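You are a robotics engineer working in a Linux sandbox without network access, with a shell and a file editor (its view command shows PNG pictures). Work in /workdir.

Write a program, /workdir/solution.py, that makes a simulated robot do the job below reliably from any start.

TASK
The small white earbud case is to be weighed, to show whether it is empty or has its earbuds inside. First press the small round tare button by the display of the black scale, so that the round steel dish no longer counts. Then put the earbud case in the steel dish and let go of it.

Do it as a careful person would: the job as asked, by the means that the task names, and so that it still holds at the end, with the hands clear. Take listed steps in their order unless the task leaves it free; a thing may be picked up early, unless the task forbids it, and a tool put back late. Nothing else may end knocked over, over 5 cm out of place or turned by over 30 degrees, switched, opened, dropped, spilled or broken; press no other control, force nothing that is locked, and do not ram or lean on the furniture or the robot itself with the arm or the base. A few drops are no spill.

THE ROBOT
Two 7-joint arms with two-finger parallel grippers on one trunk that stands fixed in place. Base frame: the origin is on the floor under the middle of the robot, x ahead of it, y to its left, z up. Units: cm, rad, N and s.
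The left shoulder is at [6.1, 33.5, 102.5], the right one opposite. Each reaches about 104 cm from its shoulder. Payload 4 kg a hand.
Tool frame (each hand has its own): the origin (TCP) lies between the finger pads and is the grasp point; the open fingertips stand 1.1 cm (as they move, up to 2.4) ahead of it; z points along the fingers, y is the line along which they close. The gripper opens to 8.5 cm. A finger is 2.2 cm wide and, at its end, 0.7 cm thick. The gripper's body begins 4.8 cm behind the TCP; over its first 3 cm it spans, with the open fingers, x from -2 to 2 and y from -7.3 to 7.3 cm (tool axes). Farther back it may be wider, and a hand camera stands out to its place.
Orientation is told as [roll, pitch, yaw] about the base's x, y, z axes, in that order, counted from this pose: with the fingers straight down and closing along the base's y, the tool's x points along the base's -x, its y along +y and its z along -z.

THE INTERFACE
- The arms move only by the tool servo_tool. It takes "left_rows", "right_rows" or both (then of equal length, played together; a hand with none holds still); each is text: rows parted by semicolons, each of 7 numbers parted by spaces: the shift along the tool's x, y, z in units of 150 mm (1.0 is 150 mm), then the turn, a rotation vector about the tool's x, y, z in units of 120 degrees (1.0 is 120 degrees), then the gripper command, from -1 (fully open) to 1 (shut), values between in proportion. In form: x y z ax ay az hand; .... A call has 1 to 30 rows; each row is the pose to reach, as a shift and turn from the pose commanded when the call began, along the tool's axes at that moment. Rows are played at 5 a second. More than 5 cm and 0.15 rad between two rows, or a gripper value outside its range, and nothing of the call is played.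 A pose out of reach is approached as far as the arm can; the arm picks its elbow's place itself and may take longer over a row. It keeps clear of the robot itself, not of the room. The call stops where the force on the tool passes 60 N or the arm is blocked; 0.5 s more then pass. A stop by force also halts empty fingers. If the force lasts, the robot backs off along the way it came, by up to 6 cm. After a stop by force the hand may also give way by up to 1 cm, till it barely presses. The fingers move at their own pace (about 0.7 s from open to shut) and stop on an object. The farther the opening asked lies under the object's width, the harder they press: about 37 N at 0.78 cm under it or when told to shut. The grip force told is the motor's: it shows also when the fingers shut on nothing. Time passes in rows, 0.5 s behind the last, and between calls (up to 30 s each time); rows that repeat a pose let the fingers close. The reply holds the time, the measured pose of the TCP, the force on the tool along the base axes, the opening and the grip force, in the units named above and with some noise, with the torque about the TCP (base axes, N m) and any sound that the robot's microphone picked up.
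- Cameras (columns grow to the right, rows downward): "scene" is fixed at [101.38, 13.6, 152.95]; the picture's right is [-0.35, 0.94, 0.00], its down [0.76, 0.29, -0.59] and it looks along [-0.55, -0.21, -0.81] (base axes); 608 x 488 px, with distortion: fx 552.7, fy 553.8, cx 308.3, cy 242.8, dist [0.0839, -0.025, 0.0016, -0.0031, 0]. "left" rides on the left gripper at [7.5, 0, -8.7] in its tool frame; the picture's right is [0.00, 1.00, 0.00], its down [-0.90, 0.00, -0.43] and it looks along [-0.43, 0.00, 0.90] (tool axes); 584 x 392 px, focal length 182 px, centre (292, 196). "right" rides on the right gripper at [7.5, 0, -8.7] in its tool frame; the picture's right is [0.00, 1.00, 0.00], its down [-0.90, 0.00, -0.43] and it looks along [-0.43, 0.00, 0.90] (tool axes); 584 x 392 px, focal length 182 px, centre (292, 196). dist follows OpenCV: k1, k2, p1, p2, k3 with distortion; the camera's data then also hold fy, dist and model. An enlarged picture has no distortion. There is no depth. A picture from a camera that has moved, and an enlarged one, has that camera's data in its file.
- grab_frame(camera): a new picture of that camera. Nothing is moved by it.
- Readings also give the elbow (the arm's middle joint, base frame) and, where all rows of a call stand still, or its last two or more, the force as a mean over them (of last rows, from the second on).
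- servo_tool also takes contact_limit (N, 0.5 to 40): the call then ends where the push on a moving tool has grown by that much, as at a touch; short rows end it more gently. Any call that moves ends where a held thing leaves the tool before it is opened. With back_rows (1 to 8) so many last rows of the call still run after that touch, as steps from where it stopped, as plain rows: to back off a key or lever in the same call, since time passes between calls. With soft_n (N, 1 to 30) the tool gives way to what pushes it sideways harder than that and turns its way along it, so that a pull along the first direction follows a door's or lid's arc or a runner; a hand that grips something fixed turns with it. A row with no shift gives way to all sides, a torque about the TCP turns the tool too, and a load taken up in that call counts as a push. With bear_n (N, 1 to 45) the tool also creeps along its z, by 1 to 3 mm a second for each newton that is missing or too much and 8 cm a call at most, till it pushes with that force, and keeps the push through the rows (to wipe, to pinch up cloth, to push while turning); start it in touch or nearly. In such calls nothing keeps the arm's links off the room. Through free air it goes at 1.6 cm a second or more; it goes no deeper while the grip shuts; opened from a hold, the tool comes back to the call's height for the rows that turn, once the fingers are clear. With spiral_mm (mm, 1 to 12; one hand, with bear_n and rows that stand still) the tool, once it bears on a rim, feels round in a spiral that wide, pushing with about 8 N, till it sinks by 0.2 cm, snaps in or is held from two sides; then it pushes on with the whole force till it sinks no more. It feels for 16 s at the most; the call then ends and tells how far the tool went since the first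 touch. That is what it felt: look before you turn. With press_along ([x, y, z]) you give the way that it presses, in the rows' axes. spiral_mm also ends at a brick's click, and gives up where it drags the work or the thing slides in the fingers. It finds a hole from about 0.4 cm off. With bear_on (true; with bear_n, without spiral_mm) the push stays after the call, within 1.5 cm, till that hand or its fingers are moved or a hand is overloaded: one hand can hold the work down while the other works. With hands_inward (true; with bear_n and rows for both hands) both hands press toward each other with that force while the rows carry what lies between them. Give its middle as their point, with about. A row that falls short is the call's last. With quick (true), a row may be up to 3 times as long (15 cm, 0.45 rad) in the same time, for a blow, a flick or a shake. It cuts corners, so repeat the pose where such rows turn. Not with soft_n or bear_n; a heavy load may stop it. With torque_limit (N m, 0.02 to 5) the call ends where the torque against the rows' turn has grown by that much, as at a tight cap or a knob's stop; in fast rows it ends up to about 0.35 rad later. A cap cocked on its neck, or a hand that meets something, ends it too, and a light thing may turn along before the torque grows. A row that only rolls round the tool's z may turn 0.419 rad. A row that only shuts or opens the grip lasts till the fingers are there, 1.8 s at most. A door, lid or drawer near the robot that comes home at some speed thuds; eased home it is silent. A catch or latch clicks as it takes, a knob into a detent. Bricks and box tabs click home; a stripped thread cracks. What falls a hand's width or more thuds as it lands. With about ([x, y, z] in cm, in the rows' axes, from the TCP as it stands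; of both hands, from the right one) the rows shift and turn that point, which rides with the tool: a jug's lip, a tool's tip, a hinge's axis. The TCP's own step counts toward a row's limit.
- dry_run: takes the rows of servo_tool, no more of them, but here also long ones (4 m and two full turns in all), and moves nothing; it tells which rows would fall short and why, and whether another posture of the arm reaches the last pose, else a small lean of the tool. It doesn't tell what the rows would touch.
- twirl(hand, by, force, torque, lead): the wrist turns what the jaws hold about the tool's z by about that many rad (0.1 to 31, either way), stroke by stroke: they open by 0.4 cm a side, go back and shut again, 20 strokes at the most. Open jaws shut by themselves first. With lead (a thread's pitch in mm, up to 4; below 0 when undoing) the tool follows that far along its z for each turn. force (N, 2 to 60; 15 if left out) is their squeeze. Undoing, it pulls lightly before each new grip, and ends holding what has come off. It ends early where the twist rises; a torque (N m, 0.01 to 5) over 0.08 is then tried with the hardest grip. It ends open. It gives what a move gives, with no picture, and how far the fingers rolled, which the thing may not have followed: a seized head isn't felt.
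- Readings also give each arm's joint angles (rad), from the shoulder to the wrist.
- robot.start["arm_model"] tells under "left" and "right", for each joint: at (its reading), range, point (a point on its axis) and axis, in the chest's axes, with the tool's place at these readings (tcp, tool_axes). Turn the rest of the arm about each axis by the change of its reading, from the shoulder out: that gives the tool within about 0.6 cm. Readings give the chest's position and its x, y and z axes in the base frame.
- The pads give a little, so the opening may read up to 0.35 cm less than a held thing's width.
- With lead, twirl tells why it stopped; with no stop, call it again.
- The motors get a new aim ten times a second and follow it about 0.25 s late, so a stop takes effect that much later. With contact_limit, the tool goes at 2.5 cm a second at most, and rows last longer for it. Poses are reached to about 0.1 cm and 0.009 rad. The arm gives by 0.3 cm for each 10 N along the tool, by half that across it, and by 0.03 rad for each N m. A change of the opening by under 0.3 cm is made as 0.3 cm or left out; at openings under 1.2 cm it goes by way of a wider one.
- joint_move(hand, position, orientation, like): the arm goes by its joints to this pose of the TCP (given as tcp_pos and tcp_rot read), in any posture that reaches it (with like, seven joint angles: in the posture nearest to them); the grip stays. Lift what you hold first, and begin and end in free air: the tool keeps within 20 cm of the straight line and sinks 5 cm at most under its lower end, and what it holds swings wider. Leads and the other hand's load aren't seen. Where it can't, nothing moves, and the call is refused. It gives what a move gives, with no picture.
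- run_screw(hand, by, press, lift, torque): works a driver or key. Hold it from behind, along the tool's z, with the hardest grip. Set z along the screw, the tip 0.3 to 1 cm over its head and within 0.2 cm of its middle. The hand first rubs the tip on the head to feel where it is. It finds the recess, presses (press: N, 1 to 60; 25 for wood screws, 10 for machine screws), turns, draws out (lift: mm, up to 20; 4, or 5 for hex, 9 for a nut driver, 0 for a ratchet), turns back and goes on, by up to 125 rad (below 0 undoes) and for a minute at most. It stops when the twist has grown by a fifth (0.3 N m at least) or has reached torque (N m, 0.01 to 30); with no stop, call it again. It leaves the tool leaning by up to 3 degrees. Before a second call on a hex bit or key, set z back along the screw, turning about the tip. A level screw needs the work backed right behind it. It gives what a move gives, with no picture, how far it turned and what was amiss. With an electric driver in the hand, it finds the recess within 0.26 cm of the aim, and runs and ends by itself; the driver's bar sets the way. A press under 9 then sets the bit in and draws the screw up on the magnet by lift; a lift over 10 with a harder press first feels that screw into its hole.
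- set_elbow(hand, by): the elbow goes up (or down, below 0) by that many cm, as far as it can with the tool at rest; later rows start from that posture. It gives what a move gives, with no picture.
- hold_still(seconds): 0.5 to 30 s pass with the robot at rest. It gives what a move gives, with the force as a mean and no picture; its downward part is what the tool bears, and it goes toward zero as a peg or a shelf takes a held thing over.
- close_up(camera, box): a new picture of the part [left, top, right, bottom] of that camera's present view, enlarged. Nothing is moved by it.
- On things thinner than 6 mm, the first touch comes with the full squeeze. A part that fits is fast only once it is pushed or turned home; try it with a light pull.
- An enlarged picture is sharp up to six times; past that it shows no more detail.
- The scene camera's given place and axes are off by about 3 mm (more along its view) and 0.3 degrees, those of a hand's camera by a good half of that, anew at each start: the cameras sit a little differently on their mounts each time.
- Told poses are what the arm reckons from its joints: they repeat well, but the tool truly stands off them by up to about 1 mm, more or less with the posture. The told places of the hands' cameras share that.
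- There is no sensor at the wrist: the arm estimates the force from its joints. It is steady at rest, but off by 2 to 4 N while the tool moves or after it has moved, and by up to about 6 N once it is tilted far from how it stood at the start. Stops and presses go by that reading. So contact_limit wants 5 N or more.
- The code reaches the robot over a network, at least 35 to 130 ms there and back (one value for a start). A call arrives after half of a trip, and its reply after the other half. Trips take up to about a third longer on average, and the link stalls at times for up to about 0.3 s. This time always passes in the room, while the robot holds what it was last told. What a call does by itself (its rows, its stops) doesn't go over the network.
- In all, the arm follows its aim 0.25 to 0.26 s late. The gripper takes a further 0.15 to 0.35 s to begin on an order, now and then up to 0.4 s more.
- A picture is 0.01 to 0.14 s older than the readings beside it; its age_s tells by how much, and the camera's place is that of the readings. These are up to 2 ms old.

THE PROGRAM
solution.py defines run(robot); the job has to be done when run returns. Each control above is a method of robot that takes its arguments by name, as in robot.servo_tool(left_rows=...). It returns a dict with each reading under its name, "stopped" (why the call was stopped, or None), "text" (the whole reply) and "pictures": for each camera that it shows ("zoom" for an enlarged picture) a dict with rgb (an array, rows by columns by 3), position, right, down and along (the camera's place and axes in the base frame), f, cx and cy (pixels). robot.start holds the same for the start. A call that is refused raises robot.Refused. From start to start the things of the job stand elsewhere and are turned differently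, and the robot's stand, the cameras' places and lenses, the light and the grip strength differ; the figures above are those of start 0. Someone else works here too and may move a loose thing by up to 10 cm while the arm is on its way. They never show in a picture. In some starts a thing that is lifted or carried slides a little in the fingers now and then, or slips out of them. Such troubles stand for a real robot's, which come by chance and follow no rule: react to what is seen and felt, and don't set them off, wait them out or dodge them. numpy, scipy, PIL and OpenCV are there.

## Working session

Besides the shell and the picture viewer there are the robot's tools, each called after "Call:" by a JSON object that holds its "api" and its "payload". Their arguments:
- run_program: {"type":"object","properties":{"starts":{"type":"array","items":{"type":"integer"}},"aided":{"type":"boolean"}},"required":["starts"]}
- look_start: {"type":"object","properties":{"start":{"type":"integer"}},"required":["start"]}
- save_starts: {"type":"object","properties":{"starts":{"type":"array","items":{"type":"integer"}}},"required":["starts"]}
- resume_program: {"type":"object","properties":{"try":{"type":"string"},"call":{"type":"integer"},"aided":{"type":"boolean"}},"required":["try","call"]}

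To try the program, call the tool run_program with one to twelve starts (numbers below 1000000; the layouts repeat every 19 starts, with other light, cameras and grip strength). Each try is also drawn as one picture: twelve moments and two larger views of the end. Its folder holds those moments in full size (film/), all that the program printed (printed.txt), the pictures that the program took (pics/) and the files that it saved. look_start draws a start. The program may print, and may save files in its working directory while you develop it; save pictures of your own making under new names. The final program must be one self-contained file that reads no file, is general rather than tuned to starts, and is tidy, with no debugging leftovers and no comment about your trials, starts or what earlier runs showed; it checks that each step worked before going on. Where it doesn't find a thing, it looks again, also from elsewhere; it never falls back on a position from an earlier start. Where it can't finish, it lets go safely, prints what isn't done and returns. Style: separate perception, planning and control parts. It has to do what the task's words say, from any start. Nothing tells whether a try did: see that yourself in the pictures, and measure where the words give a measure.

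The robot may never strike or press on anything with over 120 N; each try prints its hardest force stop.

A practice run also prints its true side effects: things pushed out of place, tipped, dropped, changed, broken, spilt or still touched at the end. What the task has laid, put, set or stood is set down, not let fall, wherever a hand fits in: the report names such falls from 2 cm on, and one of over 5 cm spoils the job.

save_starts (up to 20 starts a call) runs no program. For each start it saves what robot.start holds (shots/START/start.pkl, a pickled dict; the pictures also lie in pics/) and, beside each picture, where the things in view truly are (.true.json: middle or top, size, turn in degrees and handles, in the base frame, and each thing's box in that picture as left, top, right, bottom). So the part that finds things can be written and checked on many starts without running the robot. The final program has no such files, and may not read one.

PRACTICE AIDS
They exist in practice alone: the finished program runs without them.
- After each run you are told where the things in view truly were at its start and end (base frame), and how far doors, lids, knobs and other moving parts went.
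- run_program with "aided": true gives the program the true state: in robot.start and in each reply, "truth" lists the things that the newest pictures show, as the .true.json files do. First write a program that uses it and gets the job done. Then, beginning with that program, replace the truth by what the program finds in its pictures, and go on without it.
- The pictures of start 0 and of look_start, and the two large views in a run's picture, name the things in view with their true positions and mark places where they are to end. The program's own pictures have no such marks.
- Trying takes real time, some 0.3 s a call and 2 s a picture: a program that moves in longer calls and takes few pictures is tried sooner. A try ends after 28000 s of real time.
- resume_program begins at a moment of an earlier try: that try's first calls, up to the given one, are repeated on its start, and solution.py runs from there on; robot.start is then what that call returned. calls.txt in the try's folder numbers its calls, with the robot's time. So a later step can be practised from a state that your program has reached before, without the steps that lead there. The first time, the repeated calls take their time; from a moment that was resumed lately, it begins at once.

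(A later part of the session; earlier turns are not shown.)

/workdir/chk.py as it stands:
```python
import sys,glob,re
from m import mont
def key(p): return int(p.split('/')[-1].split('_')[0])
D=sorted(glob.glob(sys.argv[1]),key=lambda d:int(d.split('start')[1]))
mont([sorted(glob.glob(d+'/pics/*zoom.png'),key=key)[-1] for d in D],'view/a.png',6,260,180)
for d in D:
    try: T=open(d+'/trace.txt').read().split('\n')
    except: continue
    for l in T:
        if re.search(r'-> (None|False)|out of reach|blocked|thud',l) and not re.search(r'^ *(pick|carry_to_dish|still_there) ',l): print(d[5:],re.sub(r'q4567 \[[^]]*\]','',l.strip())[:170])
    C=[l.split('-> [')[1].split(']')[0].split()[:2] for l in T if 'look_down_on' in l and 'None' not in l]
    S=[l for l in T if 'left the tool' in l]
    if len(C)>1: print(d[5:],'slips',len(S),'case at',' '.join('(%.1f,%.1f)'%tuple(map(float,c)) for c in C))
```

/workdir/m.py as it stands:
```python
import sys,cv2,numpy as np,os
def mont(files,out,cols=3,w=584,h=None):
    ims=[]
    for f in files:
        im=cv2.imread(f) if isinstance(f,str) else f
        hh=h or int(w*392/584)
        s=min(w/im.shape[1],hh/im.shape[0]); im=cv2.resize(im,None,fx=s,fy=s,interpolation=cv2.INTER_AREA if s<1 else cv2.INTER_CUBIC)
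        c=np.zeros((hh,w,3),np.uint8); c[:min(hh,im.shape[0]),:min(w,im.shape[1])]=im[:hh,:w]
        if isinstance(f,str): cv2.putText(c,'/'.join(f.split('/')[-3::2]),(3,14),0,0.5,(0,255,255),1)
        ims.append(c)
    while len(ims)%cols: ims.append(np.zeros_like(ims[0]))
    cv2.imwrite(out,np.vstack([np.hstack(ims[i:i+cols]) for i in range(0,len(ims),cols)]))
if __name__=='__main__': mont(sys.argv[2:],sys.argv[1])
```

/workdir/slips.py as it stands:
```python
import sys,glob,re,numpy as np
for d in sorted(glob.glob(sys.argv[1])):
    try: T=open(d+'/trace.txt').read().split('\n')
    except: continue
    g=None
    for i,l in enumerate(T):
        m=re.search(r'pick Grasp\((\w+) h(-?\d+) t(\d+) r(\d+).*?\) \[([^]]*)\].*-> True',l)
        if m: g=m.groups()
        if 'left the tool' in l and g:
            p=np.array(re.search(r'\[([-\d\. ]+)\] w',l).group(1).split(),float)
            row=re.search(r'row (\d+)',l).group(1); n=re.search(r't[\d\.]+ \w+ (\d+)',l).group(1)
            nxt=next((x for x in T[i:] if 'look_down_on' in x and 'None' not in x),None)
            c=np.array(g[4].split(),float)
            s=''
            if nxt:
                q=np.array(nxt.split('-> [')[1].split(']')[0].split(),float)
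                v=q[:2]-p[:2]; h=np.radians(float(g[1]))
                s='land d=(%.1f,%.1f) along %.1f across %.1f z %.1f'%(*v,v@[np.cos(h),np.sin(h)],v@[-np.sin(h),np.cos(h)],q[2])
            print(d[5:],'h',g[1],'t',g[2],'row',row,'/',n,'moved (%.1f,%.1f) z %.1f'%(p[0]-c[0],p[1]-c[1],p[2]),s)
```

Call:
{"api": "run_program", "payload": {"starts": [42,61,71,65,60,58,63,57,80,90,75,59]}}

```text
start 42: the program ran to its end; ended at 147 s after 102 calls; force stops 0; side effects: none; picture: runs/011_start42/film.png
truly, at the start (base frame, cm): kitchen scale tare button middle [55.4, 4.5, 75.9], slid to -0.0 (shut 0.0, open 0.2); earbud case middle [53.7, -28.6, 75.0], turned -129.0 degrees; parts dish middle [65.8, 10.0, 77.9], turned -90.0 degrees; kitchen scale middle [64.0, 10.0, 74.9], turned -90.0 degrees; mint spare pickup middle [78.2, 34.0, 74.9], turned -96.0 degrees; black spare pickup middle [83.2, 26.6, 74.9], turned -114.0 degrees; soldering iron lead middle [84.3, 8.4, 74.8]
truly, at the end (base frame, cm): kitchen scale tare button middle [55.4, 4.5, 75.9], slid to -0.0 (shut 0.0, open 0.2); earbud case middle [65.7, 9.9, 78.2], turned 126.0 degrees; parts dish middle [65.8, 10.0, 77.9], turned -90.0 degrees; white foam tray middle [66.5, 65.0, 75.1], turned -93.0 degrees
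truly, parts that move: kitchen scale tare button slides from 0 (shut) to 2 (open) mm: -0 at the start, -0 to 1.5 on the way, -0 at the end; soldering station power button slides from 0 (shut) to 2 (open) mm: -0 at the start, -0 to -0 on the way, -0 at the end; temperature dial turns from 0 (shut) to 270 (open) degrees: 135 at the start, 135 to 135 on the way, 135 at the end; top desk drawer unit drawer slides from 0 (shut) to 455 (open) mm: 0 at the start, 0 to 0 on the way, 0 at the end
Tared: the display shows zero.
The case slipped out of the fingers.
Looking for the case again.
The case slipped out of the fingers.
Looking for the case again.
The case slipped out of the fingers.
Looking for the case again.
Done: the earbud case lies in the dish of the tared scale.

start 61: the program ran to its end; ended at 75 s after 45 calls; force stops 0; side effects: none; picture: runs/011_start61/film.png
truly, at the start (base frame, cm): kitchen scale tare button middle [55.4, 4.5, 75.9], slid to -0.0 (shut 0.0, open 0.2); earbud case middle [53.7, -28.6, 75.0], turned -129.0 degrees; parts dish middle [65.8, 10.0, 77.9], turned -90.0 degrees; kitchen scale middle [64.0, 10.0, 74.9], turned -90.0 degrees
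truly, at the end (base frame, cm): kitchen scale tare button middle [55.4, 4.5, 75.9], slid to -0.0 (shut 0.0, open 0.2); earbud case middle [65.0, 9.4, 78.2], turned -144.0 degrees; parts dish middle [65.8, 10.0, 77.9], turned -90.0 degrees; white foam tray middle [66.5, 65.0, 75.1], turned -93.0 degrees
truly, parts that move: kitchen scale tare button slides from 0 (shut) to 2 (open) mm: -0 at the start, -0 to 1.5 on the way, -0 at the end; soldering station power button slides from 0 (shut) to 2 (open) mm: -0 at the start, -0 to -0 on the way, -0 at the end; temperature dial turns from 0 (shut) to 270 (open) degrees: 135 at the start, 135 to 135 on the way, 135 at the end; top desk drawer unit drawer slides from 0 (shut) to 455 (open) mm: 0 at the start, 0 to 0 on the way, 0 at the end
Tared: the display shows zero.
Done: the earbud case lies in the dish of the tared scale.

start 71: the program ran to its end; ended at 78 s after 44 calls; force stops 0; side effects: none; picture: runs/011_start71/film.png
truly, at the start (base frame, cm): kitchen scale tare button middle [55.4, -0.5, 75.9], slid to -0.0 (shut 0.0, open 0.2); earbud case middle [54.1, -36.4, 75.0], turned -83.0 degrees; parts dish middle [65.8, 5.0, 77.9], turned -90.0 degrees; kitchen scale middle [64.0, 5.0, 74.9], turned -90.0 degrees; soldering iron lead middle [84.3, 3.4, 74.8]; mint spare pickup middle [78.2, 29.0, 74.9], turned -96.0 degrees; black spare pickup middle [83.2, 21.6, 74.9], turned -114.0 degrees
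truly, at the end (base frame, cm): kitchen scale tare button middle [55.4, -0.5, 75.9], slid to -0.0 (shut 0.0, open 0.2); earbud case middle [65.5, 4.8, 78.2], turned -57.0 degrees; parts dish middle [65.8, 5.0, 77.9], turned -90.0 degrees; white foam tray middle [66.5, 60.0, 75.1], turned -93.0 degrees
truly, parts that move: kitchen scale tare button slides from 0 (shut) to 2 (open) mm: -0 at the start, -0 to 1.5 on the way, -0 at the end; soldering station power button slides from 0 (shut) to 2 (open) mm: -0 at the start, -0 to -0 on the way, -0 at the end; temperature dial turns from 0 (shut) to 270 (open) degrees: 135 at the start, 135 to 135 on the way, 135 at the end; top desk drawer unit drawer slides from 0 (shut) to 455 (open) mm: 0 at the start, 0 to 0 on the way, 0 at the end; middle desk drawer unit drawer slides from 0 (shut) to 455 (open) mm: 0 at the start, 0 to 0 on the way, 0 at the end
Tared: the display shows zero.
Done: the earbud case lies in the dish of the tared scale.

start 65: the program ran to its end; ended at 154 s after 99 calls; force stops 0; side effects: none; picture: runs/011_start65/film.png
truly, at the start (base frame, cm): kitchen scale tare button middle [60.4, -0.5, 75.9], slid to -0.0 (shut 0.0, open 0.2); earbud case middle [57.6, -18.6, 75.0], turned 24.0 degrees; parts dish middle [70.8, 5.0, 77.9], turned -90.0 degrees; kitchen scale middle [69.0, 5.0, 74.9], turned -90.0 degrees
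truly, at the end (base frame, cm): kitchen scale tare button middle [60.4, -0.5, 75.9], slid to -0.0 (shut 0.0, open 0.2); earbud case middle [70.6, 4.8, 78.2], turned 31.0 degrees; parts dish middle [70.8, 5.0, 77.9], turned -90.0 degrees; white foam tray middle [71.5, 60.0, 75.1], turned -93.0 degrees
truly, parts that move: kitchen scale tare button slides from 0 (shut) to 2 (open) mm: -0 at the start, -0 to 1.5 on the way, -0 at the end; soldering station power button slides from 0 (shut) to 2 (open) mm: -0 at the start, -0 to -0 on the way, -0 at the end; temperature dial turns from 0 (shut) to 270 (open) degrees: 135 at the start, 135 to 135 on the way, 135 at the end; top desk drawer unit drawer slides from 0 (shut) to 455 (open) mm: 0 at the start, 0 to 0 on the way, 0 at the end
Tared: the display shows zero.
The case slipped out of the fingers.
Looking for the case again.
Looking for the case again.
The case slipped out of the fingers.
Looking for the case again.
Done: the earbud case lies in the dish of the tared scale.

start 60: the program ran to its end; ended at 101 s after 64 calls; force stops 0; side effects: none; picture: runs/011_start60/film.png
truly, at the start (base frame, cm): kitchen scale tare button middle [60.4, -0.5, 75.9], slid to -0.0 (shut 0.0, open 0.2); earbud case middle [59.1, -34.4, 75.0], turned -110.0 degrees; parts dish middle [70.8, 5.0, 77.9], turned -90.0 degrees; kitchen scale middle [69.0, 5.0, 74.9], turned -90.0 degrees; mint spare pickup middle [83.2, 29.0, 74.9], turned -96.0 degrees
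truly, at the end (base frame, cm): kitchen scale tare button middle [60.4, -0.5, 75.9], slid to -0.0 (shut 0.0, open 0.2); earbud case middle [70.8, 5.0, 79.7], turned 121.0 degrees; parts dish middle [70.8, 5.0, 77.9], turned -90.0 degrees; white foam tray middle [71.5, 60.0, 75.1], turned -93.0 degrees
truly, parts that move: kitchen scale tare button slides from 0 (shut) to 2 (open) mm: -0 at the start, -0 to 1.6 on the way, -0 at the end; soldering station power button slides from 0 (shut) to 2 (open) mm: -0 at the start, -0 to -0 on the way, -0 at the end; temperature dial turns from 0 (shut) to 270 (open) degrees: 135 at the start, 135 to 135 on the way, 135 at the end; top desk drawer unit drawer slides from 0 (shut) to 455 (open) mm: 0 at the start, 0 to 0 on the way, 0 at the end; middle desk drawer unit drawer slides from 0 (shut) to 455 (open) mm: 0 at the start, 0 to 0 on the way, 0 at the end
Tared: the display shows zero.
The case slipped out of the fingers.
Looking for the case again.
Done: the earbud case lies in the dish of the tared scale.

start 58: the program ran to its end; ended at 80 s after 45 calls; force stops 0; side effects: none; picture: runs/011_start58/film.png
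truly, at the start (base frame, cm): kitchen scale tare button middle [60.4, 4.5, 75.9], slid to -0.0 (shut 0.0, open 0.2); earbud case middle [60.1, -24.6, 75.0], turned -34.0 degrees; parts dish middle [70.8, 10.0, 77.9], turned -90.0 degrees; kitchen scale middle [69.0, 10.0, 74.9], turned -90.0 degrees
truly, at the end (base frame, cm): kitchen scale tare button middle [60.4, 4.5, 75.9], slid to -0.0 (shut 0.0, open 0.2); earbud case middle [70.9, 9.7, 78.2], turned 34.0 degrees; parts dish middle [70.8, 10.0, 77.9], turned -90.0 degrees
truly, parts that move: kitchen scale tare button slides from 0 (shut) to 2 (open) mm: -0 at the start, -0 to 1.5 on the way, -0 at the end; soldering station power button slides from 0 (shut) to 2 (open) mm: -0 at the start, -0 to -0 on the way, -0 at the end; temperature dial turns from 0 (shut) to 270 (open) degrees: 135 at the start, 135 to 135 on the way, 135 at the end; top desk drawer unit drawer slides from 0 (shut) to 455 (open) mm: 0 at the start, 0 to 0 on the way, 0 at the end
Tared: the display shows zero.
Done: the earbud case lies in the dish of the tared scale.

start 63: the program ran to its end; ended at 166 s after 106 calls; force stops 0; side effects: none; picture: runs/011_start63/film.png
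truly, at the start (base frame, cm): kitchen scale tare button middle [55.4, 4.5, 75.9], slid to -0.0 (shut 0.0, open 0.2); earbud case middle [57.2, -25.2, 75.0], turned 101.0 degrees; parts dish middle [65.8, 10.0, 77.9], turned -90.0 degrees; kitchen scale middle [64.0, 10.0, 74.9], turned -90.0 degrees; paint sample board middle [83.5, -28.5, 74.6], turned -81.0 degrees
truly, at the end (base frame, cm): kitchen scale tare button middle [55.4, 4.5, 75.9], slid to -0.0 (shut 0.0, open 0.2); earbud case middle [65.9, 10.1, 78.2], turned 126.0 degrees; parts dish middle [65.8, 10.0, 77.9], turned -90.0 degrees; white foam tray middle [66.5, 65.0, 75.1], turned -93.0 degrees
truly, parts that move: kitchen scale tare button slides from 0 (shut) to 2 (open) mm: -0 at the start, -0 to 1.6 on the way, -0 at the end; soldering station power button slides from 0 (shut) to 2 (open) mm: -0 at the start, -0 to -0 on the way, -0 at the end; temperature dial turns from 0 (shut) to 270 (open) degrees: 135 at the start, 135 to 135 on the way, 135 at the end; top desk drawer unit drawer slides from 0 (shut) to 455 (open) mm: 0 at the start, 0 to 0 on the way, 0 at the end
Tared: the display shows zero.
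The case slipped out of the fingers.
Looking for the case again.
The case slipped out of the fingers.
Looking for the case again.
Done: the earbud case lies in the dish of the tared scale.

start 57: the program ran to its end; ended at 76 s after 45 calls; force stops 0; side effects: none; picture: runs/011_start57/film.png
truly, at the start (base frame, cm): kitchen scale tare button middle [65.4, -0.5, 75.9], slid to -0.0 (shut 0.0, open 0.2); earbud case middle [63.8, -20.1, 75.0], turned -8.0 degrees; parts dish middle [75.8, 5.0, 77.9], turned -90.0 degrees; kitchen scale middle [74.0, 5.0, 74.9], turned -90.0 degrees
truly, at the end (base frame, cm): kitchen scale tare button middle [65.4, -0.5, 75.9], slid to -0.0 (shut 0.0, open 0.2); earbud case middle [76.1, 5.1, 78.2], turned 29.0 degrees; parts dish middle [75.8, 5.0, 77.9], turned -90.0 degrees
truly, parts that move: kitchen scale tare button slides from 0 (shut) to 2 (open) mm: -0 at the start, -0 to 1.5 on the way, -0 at the end; soldering station power button slides from 0 (shut) to 2 (open) mm: -0 at the start, -0 to -0 on the way, -0 at the end; temperature dial turns from 0 (shut) to 270 (open) degrees: 135 at the start, 135 to 135 on the way, 135 at the end; top desk drawer unit drawer slides from 0 (shut) to 455 (open) mm: 0 at the start, 0 to 0 on the way, 0 at the end
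Tared: the display shows zero.
Done: the earbud case lies in the dish of the tared scale.

start 80: the program ran to its end; ended at 78 s after 45 calls; force stops 0; side effects: none; picture: runs/011_start80/film.png
truly, at the start (base frame, cm): kitchen scale tare button middle [55.4, 4.5, 75.9], slid to -0.0 (shut 0.0, open 0.2); earbud case middle [53.7, -28.6, 75.0], turned -129.0 degrees; parts dish middle [65.8, 10.0, 77.9], turned -90.0 degrees; kitchen scale middle [64.0, 10.0, 74.9], turned -90.0 degrees
truly, at the end (base frame, cm): kitchen scale tare button middle [55.4, 4.5, 75.9], slid to -0.0 (shut 0.0, open 0.2); earbud case middle [66.0, 9.8, 78.2], turned -55.0 degrees; parts dish middle [65.8, 10.0, 77.9], turned -90.0 degrees; white foam tray middle [66.5, 65.0, 75.1], turned -93.0 degrees
truly, parts that move: kitchen scale tare button slides from 0 (shut) to 2 (open) mm: -0 at the start, -0 to 1.6 on the way, -0 at the end; soldering station power button slides from 0 (shut) to 2 (open) mm: -0 at the start, -0 to -0 on the way, -0 at the end; temperature dial turns from 0 (shut) to 270 (open) degrees: 135 at the start, 135 to 135 on the way, 135 at the end; top desk drawer unit drawer slides from 0 (shut) to 455 (open) mm: 0 at the start, 0 to 0 on the way, 0 at the end
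Tared: the display shows zero.
Done: the earbud case lies in the dish of the tared scale.

start 90: the program ran to its end; ended at 139 s after 94 calls; force stops 0; side effects: none; picture: runs/011_start90/film.png
truly, at the start (base frame, cm): kitchen scale tare button middle [55.4, -0.5, 75.9], slid to -0.0 (shut 0.0, open 0.2); earbud case middle [54.1, -36.4, 75.0], turned -83.0 degrees; parts dish middle [65.8, 5.0, 77.9], turned -90.0 degrees; kitchen scale middle [64.0, 5.0, 74.9], turned -90.0 degrees; mint spare pickup middle [78.2, 29.0, 74.9], turned -96.0 degrees; black spare pickup middle [83.2, 21.6, 74.9], turned -114.0 degrees; soldering iron lead middle [84.3, 3.4, 74.8]
truly, at the end (base frame, cm): kitchen scale tare button middle [55.4, -0.5, 75.9], slid to -0.0 (shut 0.0, open 0.2); earbud case middle [65.9, 5.5, 78.2], turned -56.0 degrees; parts dish middle [65.8, 5.0, 77.9], turned -90.0 degrees; white foam tray middle [66.5, 60.0, 75.1], turned -93.0 degrees
truly, parts that move: kitchen scale tare button slides from 0 (shut) to 2 (open) mm: -0 at the start, -0 to 1.6 on the way, -0 at the end; soldering station power button slides from 0 (shut) to 2 (open) mm: -0 at the start, -0 to -0 on the way, -0 at the end; temperature dial turns from 0 (shut) to 270 (open) degrees: 135 at the start, 135 to 135 on the way, 135 at the end; top desk drawer unit drawer slides from 0 (shut) to 455 (open) mm: 0 at the start, 0 to 0 on the way, 0 at the end; middle desk drawer unit drawer slides from 0 (shut) to 455 (open) mm: 0 at the start, 0 to 0 on the way, 0 at the end
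Tared: the display shows zero.
Looking for the case again.
The case slipped out of the fingers.
Looking for the case again.
The case slipped out of the fingers.
Looking for the case again.
Done: the earbud case lies in the dish of the tared scale.

start 75: the program ran to its end; ended at 83 s after 56 calls; force stops 0; side effects: none; picture: runs/011_start75/film.png
truly, at the start (base frame, cm): kitchen scale tare button middle [65.4, 9.5, 75.9], slid to -0.0 (shut 0.0, open 0.2); earbud case middle [67.3, -10.7, 75.0], turned -76.0 degrees; parts dish middle [75.8, 15.0, 77.9], turned -90.0 degrees
truly, at the end (base frame, cm): kitchen scale tare button middle [65.4, 9.5, 75.9], slid to -0.0 (shut 0.0, open 0.2); earbud case middle [75.7, 14.4, 78.2], turned -55.0 degrees; parts dish middle [75.8, 15.0, 77.9], turned -90.0 degrees
truly, parts that move: kitchen scale tare button slides from 0 (shut) to 2 (open) mm: -0 at the start, -0 to 1.4 on the way, -0 at the end; soldering station power button slides from 0 (shut) to 2 (open) mm: -0 at the start, -0 to -0 on the way, -0 at the end; temperature dial turns from 0 (shut) to 270 (open) degrees: 135 at the start, 135 to 135 on the way, 135 at the end; top desk drawer unit drawer slides from 0 (shut) to 455 (open) mm: 0 at the start, 0 to 0 on the way, 0 at the end
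Tared: the display shows zero.
Looking for the case again.
Done: the earbud case lies in the dish of the tared scale.

start 59: the program ran to its end; ended at 74 s after 45 calls; force stops 0; side effects: none; picture: runs/011_start59/film.png
truly, at the start (base frame, cm): kitchen scale tare button middle [65.4, 4.5, 75.9], slid to -0.0 (shut 0.0, open 0.2); earbud case middle [67.0, -7.1, 75.0], turned -101.0 degrees; parts dish middle [75.8, 10.0, 77.9], turned -90.0 degrees
truly, at the end (base frame, cm): kitchen scale tare button middle [65.4, 4.5, 75.9], slid to -0.0 (shut 0.0, open 0.2); earbud case middle [75.7, 10.0, 78.2], turned -108.0 degrees; parts dish middle [75.8, 10.0, 77.9], turned -90.0 degrees
truly, parts that move: kitchen scale tare button slides from 0 (shut) to 2 (open) mm: -0 at the start, -0 to 1.5 on the way, -0 at the end; soldering station power button slides from 0 (shut) to 2 (open) mm: -0 at the start, -0 to -0 on the way, -0 at the end; temperature dial turns from 0 (shut) to 270 (open) degrees: 135 at the start, 135 to 135 on the way, 135 at the end; top desk drawer unit drawer slides from 0 (shut) to 455 (open) mm: 0 at the start, 0 to 0 on the way, 0 at the end
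Tared: the display shows zero.
Done: the earbud case lies in the dish of the tared scale.
```

```bash
cd /workdir && python3 chk.py 'runs/011*'; python3 slips.py 'runs/011*'; sed -n '/^pick/,$p' runs/011_start60/trace.txt | sed 's/<<run_path>[^]]*\]//; s/q4567 \[[^]]*\]//' | cut -c1-220
```

```text
011_start42 lift Grasp(right h-39 t7 r7 o7.6) [ 53.58 -28.81  75.06   0.88] -> False
011_start42 lift Grasp(right h-38 t7 r7 o7.6) [ 55.89 -28.92  75.06   0.89] -> False
011_start42 slips 3 case at (53.6,-28.8) (55.9,-28.9) (55.7,-29.2) (56.1,-9.0)
011_start60 lift Grasp(right h-20 t10 r10 o7.6) [ 58.88 -34.72  75.05   1.21] -> False
011_start60 slips 1 case at (58.9,-34.7) (68.3,-34.5)
011_start63 lift Grasp(right h11 t7 r7 o7.6) [ 57.11 -25.27  75.     1.75] -> False
011_start63 case_is_weighed  -> False
011_start63 locate_case [scene, left, right] -> None
011_start63 locate_case [scene, left, right] -> None
011_start63 slips 2 case at (57.1,-25.3) (57.7,-25.9) (80.0,-11.8)
011_start65 case_is_weighed  -> False
011_start65 lift Grasp(right h104 t10 r10 o7.6) [66.03 -8.29 75.02  0.24] -> False
011_start65 slips 2 case at (57.8,-18.4) (71.8,-7.6) (66.0,-8.3) (71.1,-12.9)
011_start75 slips 0 case at (67.4,-10.5) (67.7,-3.8)
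011_start90 lift Grasp(right h34 t2 r2 o7.6) [ 69.44 -26.06  75.05   2.18] -> False
011_start90 slips 2 case at (54.2,-36.4) (55.5,-41.4) (69.4,-26.1) (65.4,-26.4)
011_start42 h -39 t 7 row 8 / 27 moved (3.2,0.1) z 78.7 land d=(-0.9,-0.2) along -0.6 across -0.7 z 75.1
011_start42 h -38 t 7 row 3 / 3 moved (-0.2,0.1) z 78.8 land d=(0.0,-0.4) along 0.2 across -0.3 z 75.1
011_start42 h -33 t 7 row 12 / 25 moved (9.8,19.0) z 84.3 land d=(-9.4,1.2) along -8.5 across -4.2 z 75.1
011_start60 h -20 t 10 row 5 / 5 moved (11.6,0.1) z 84.5 land d=(-2.2,0.1) along -2.1 across -0.7 z 75.0
011_start63 h 11 t 7 row 6 / 20 moved (2.5,-0.0) z 78.6 land d=(-1.9,-0.6) along -2.0 across -0.3 z 75.0
011_start63 h 13 t 7 row 15 / 23 moved (7.8,25.7) z 84.3 land d=(14.5,-11.6) along 11.5 across -14.6 z 75.0
011_start65 h 24 t 10 row 9 / 16 moved (12.6,13.4) z 84.4 land d=(1.4,-2.6) along 0.2 across -3.0 z 75.0
011_start65 h 104 t 10 row 16 / 16 moved (4.8,-5.0) z 78.6 land d=(0.3,0.4) along 0.3 across -0.4 z 75.0
011_start90 h 10 t 2 row 12 / 30 moved (10.1,17.1) z 84.3 land d=(3.9,-1.7) along 3.5 across -2.4 z 75.0
011_start90 h 34 t 2 row 10 / 10 moved (-4.0,-0.2) z 78.7 land d=(-0.0,-0.1) along -0.1 across -0.1 z 75.0
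pick Grasp(right h-20 t10 r10 o7.6) [ 58.88 -34.72  75.05   1.21] -> True
  play t42.8 right 3  [ 58.63 -34.65  78.7 ] w 5.0 F [-1.2, -1.1, -0.9]  
  play t48.6 right 26 {'contact_limit': 10} [ 70.46 -34.64  78.64] w 5.0 F [-2.1, -0.6, 0.2]  
  play t50.0 right 5  [ 70.48 -34.63  84.48] w 3.96 F [0.3, 1.5, -0.1]  ['stopped in row 5 (right hand): the held thing left the tool; the commanded pose is now the measured one']
lift Grasp(right h-20 t10 r10 o7.6) [ 58.88 -34.72  75.05   1.21] -> False
play t52.8 right 3  [ 70.5  -34.61  88.03] w 0.0 F [-0.4, 1.1, -0.4]  
play t54.6 right 1  [ 70.49 -34.61  88.01] w 8.48 F [-0.4, 1.1, -0.5]  
    find_cases [ -> [S([67.22 54.25 75.05  1.54] 0.56), S([76.09 53.83 75.05  2.32] 0.52), S([59.96  9.3  76.85  0.5 ] 0.48)]
    find_cases [ -> [S([102.95  54.96  75.05   0.8 ] 0.73), S([106.35  56.47  75.05   0.79] 0.69), S([38.65 25.38 75.05  1.62] 0.50)]
    find_cases [ -> [S([ 68.07 -34.49  75.05  -0.08] 1.00), S([ 78.2  -28.95  75.05   1.53] 0.66), S([77.34 -2.19 76.85  1.59] 0.52)]
  rank_cases [ -> [[ 68.07 -34.49  75.05  -0.08], [ 78.2  -28.95  75.05   1.53], [102.95  54.96  75.05   0.8 ]]
  find_cases [ [ 68.07 -34.49  75.05  -0.08] 5 -> [S([ 68.09 -34.52  75.05  -0.09] 1.00)]
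locate_case [scene, left, right] -> [ 68.09 -34.52  75.05  -0.09]
  choose_grasp [ 68.09 -34.52  75.05  -0.09] -> Grasp(right h-5 t10 r10 o7.6)
    play t59.4 right 4  [ 63.86 -34.16  86.6 ] w 7.6 F [-0.7, -0.4, 1.3]  
    find_cases [ [ 68.09 -34.52  75.05  -0.09] 15 -> [S([ 68.28 -34.55  75.05   1.49] 1.00), S([ 67.   -40.28  75.05   1.62] 0.58), S([ 72.45 -27.38  75.05   1.54] 0.56)]
  look_down_on Grasp(right h-5 t10 r10 o7.6) [ 68.09 -34.52  75.05  -0.09] -> [ 68.28 -34.55  75.05   1.49]
  can_pass right [[[ 68.02 -34.53  76.53], ], [[ 68.02 -34.53  84.43], ], [[70.52  4.73 84.43], ]] -> True
hover_over [ 68.09 -34.52  75.05  -0.09] -> [Grasp(right h-5 t10 r10 o7.6), [ 68.28 -34.55  75.05   1.49]]
  play t62.0 right 5  [ 68.   -34.5   79.49] w 7.6 F [-0.9, 0.6, 0.4]  
  still_there [ 68.28 -34.55  75.05   1.49] -> [ 68.27 -34.56  75.05   1.49]
  play t63.3 right 3  [ 68.06 -34.6   78.79] w 7.6 F [-1.0, 0.5, 0.5]  
  play t65.5 right 8 {'contact_limit': 7} [ 67.96 -34.56  76.48] w 7.6 F [-1.1, 1.2, 0.3]  
  still_there [ 68.27 -34.56  75.05   1.49] -> [ 68.25 -34.58  75.05   1.49]
  play t67.4 right 1  [ 67.99 -34.56  76.57] w 2.0 F [-1.2, 0.8, 1.5]  
pick Grasp(right h-5 t10 r10 o7.6) [ 68.28 -34.55  75.05   1.49] -> True
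  play t68.6 right 3  [ 67.98 -34.48  78.75] w 2.0 F [-0.1, 1.3, -1.6]  
  play t70.6 right 7 {'contact_limit': 10} [ 70.42 -34.53  78.75] w 2.0 F [-1.1, -0.3, -0.1]  
  play t72.2 right 5  [ 70.41 -34.55  84.42] w 2.0 F [0.4, 1.1, -2.1]  
lift Grasp(right h-5 t10 r10 o7.6) [ 68.28 -34.55  75.05   1.49] -> True
  play t77.8 right 25  [70.38  4.74 84.23] w 2.0 F [0.1, -0.2, -0.1]  
      refit_dish [] [70.74  4.46 80.05] -> [70.88  4.6  80.05]
    find_dish [] [70.74  4.86 80.05] 20.0 [80.05197217336865] -> [70.88  4.6  80.05]
  track_dish [] [70.74  4.86 80.05] -> [70.88  4.6  80.05]
carry_to_dish Grasp(right h-5 t10 r10 o7.6) -> True
  play t82.2 right 21 {'contact_limit': 5} [70.61  4.81 79.79] w 2.0 F [-0.6, -0.9, 1.3]  ['stopped in row 19 (right hand): the force on the tool changed by as much as was asked; the commanded pose now ']
  play t84.4 right 1  [70.52  4.77 79.78] w 3.76 F [-0.4, -0.6, 0.2]  
set_down Grasp(right h-5 t10 r10 o7.6) -> True
play t85.6 right 3  [70.53  4.81 84.67] w 3.76 F [-0.7, -0.3, -0.2]  
play t86.8 right 3  [69.07  3.94 88.13] w 3.76 F [-0.7, 0.8, -0.3]  
play t88.6 right 1  [69.07  3.92 88.14] w 8.52 F [-0.6, 0.8, -0.4]  
  play t93.6 right 22  [ 44.05 -42.06 103.94] w 8.52 F [-0.3, 0.6, 0.0]  
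  play t97.3 left 16  [56.02  4.89 96.25] w 8.52 F [-1.4, 1.3, 1.3]  
      refit_dish [] [70.54  4.66 80.05] -> [70.65  4.86 80.05]
    find_dish [] [70.74  4.86 80.05] 20.0 [80.05197217336865] -> [70.65  4.86 80.05]
  track_dish [] [70.74  4.86 80.05] True -> [70.65  4.86 80.05]
  refit_dish [] [70.65  4.86 80.05] True -> [70.71  4.88 80.05]
  find_display [70.71  4.88 80.05] -> [60.35  4.84 75.85  0.  ]
  read_display [60.35  4.84 75.85  0.  ] -> weight
  dish_is_filled  -> True
case_is_weighed  -> True
play t101.4 left 16  [ 44.08  42.04 104.  ] w 8.52 F [-0.4, -0.3, 1.9]  
```

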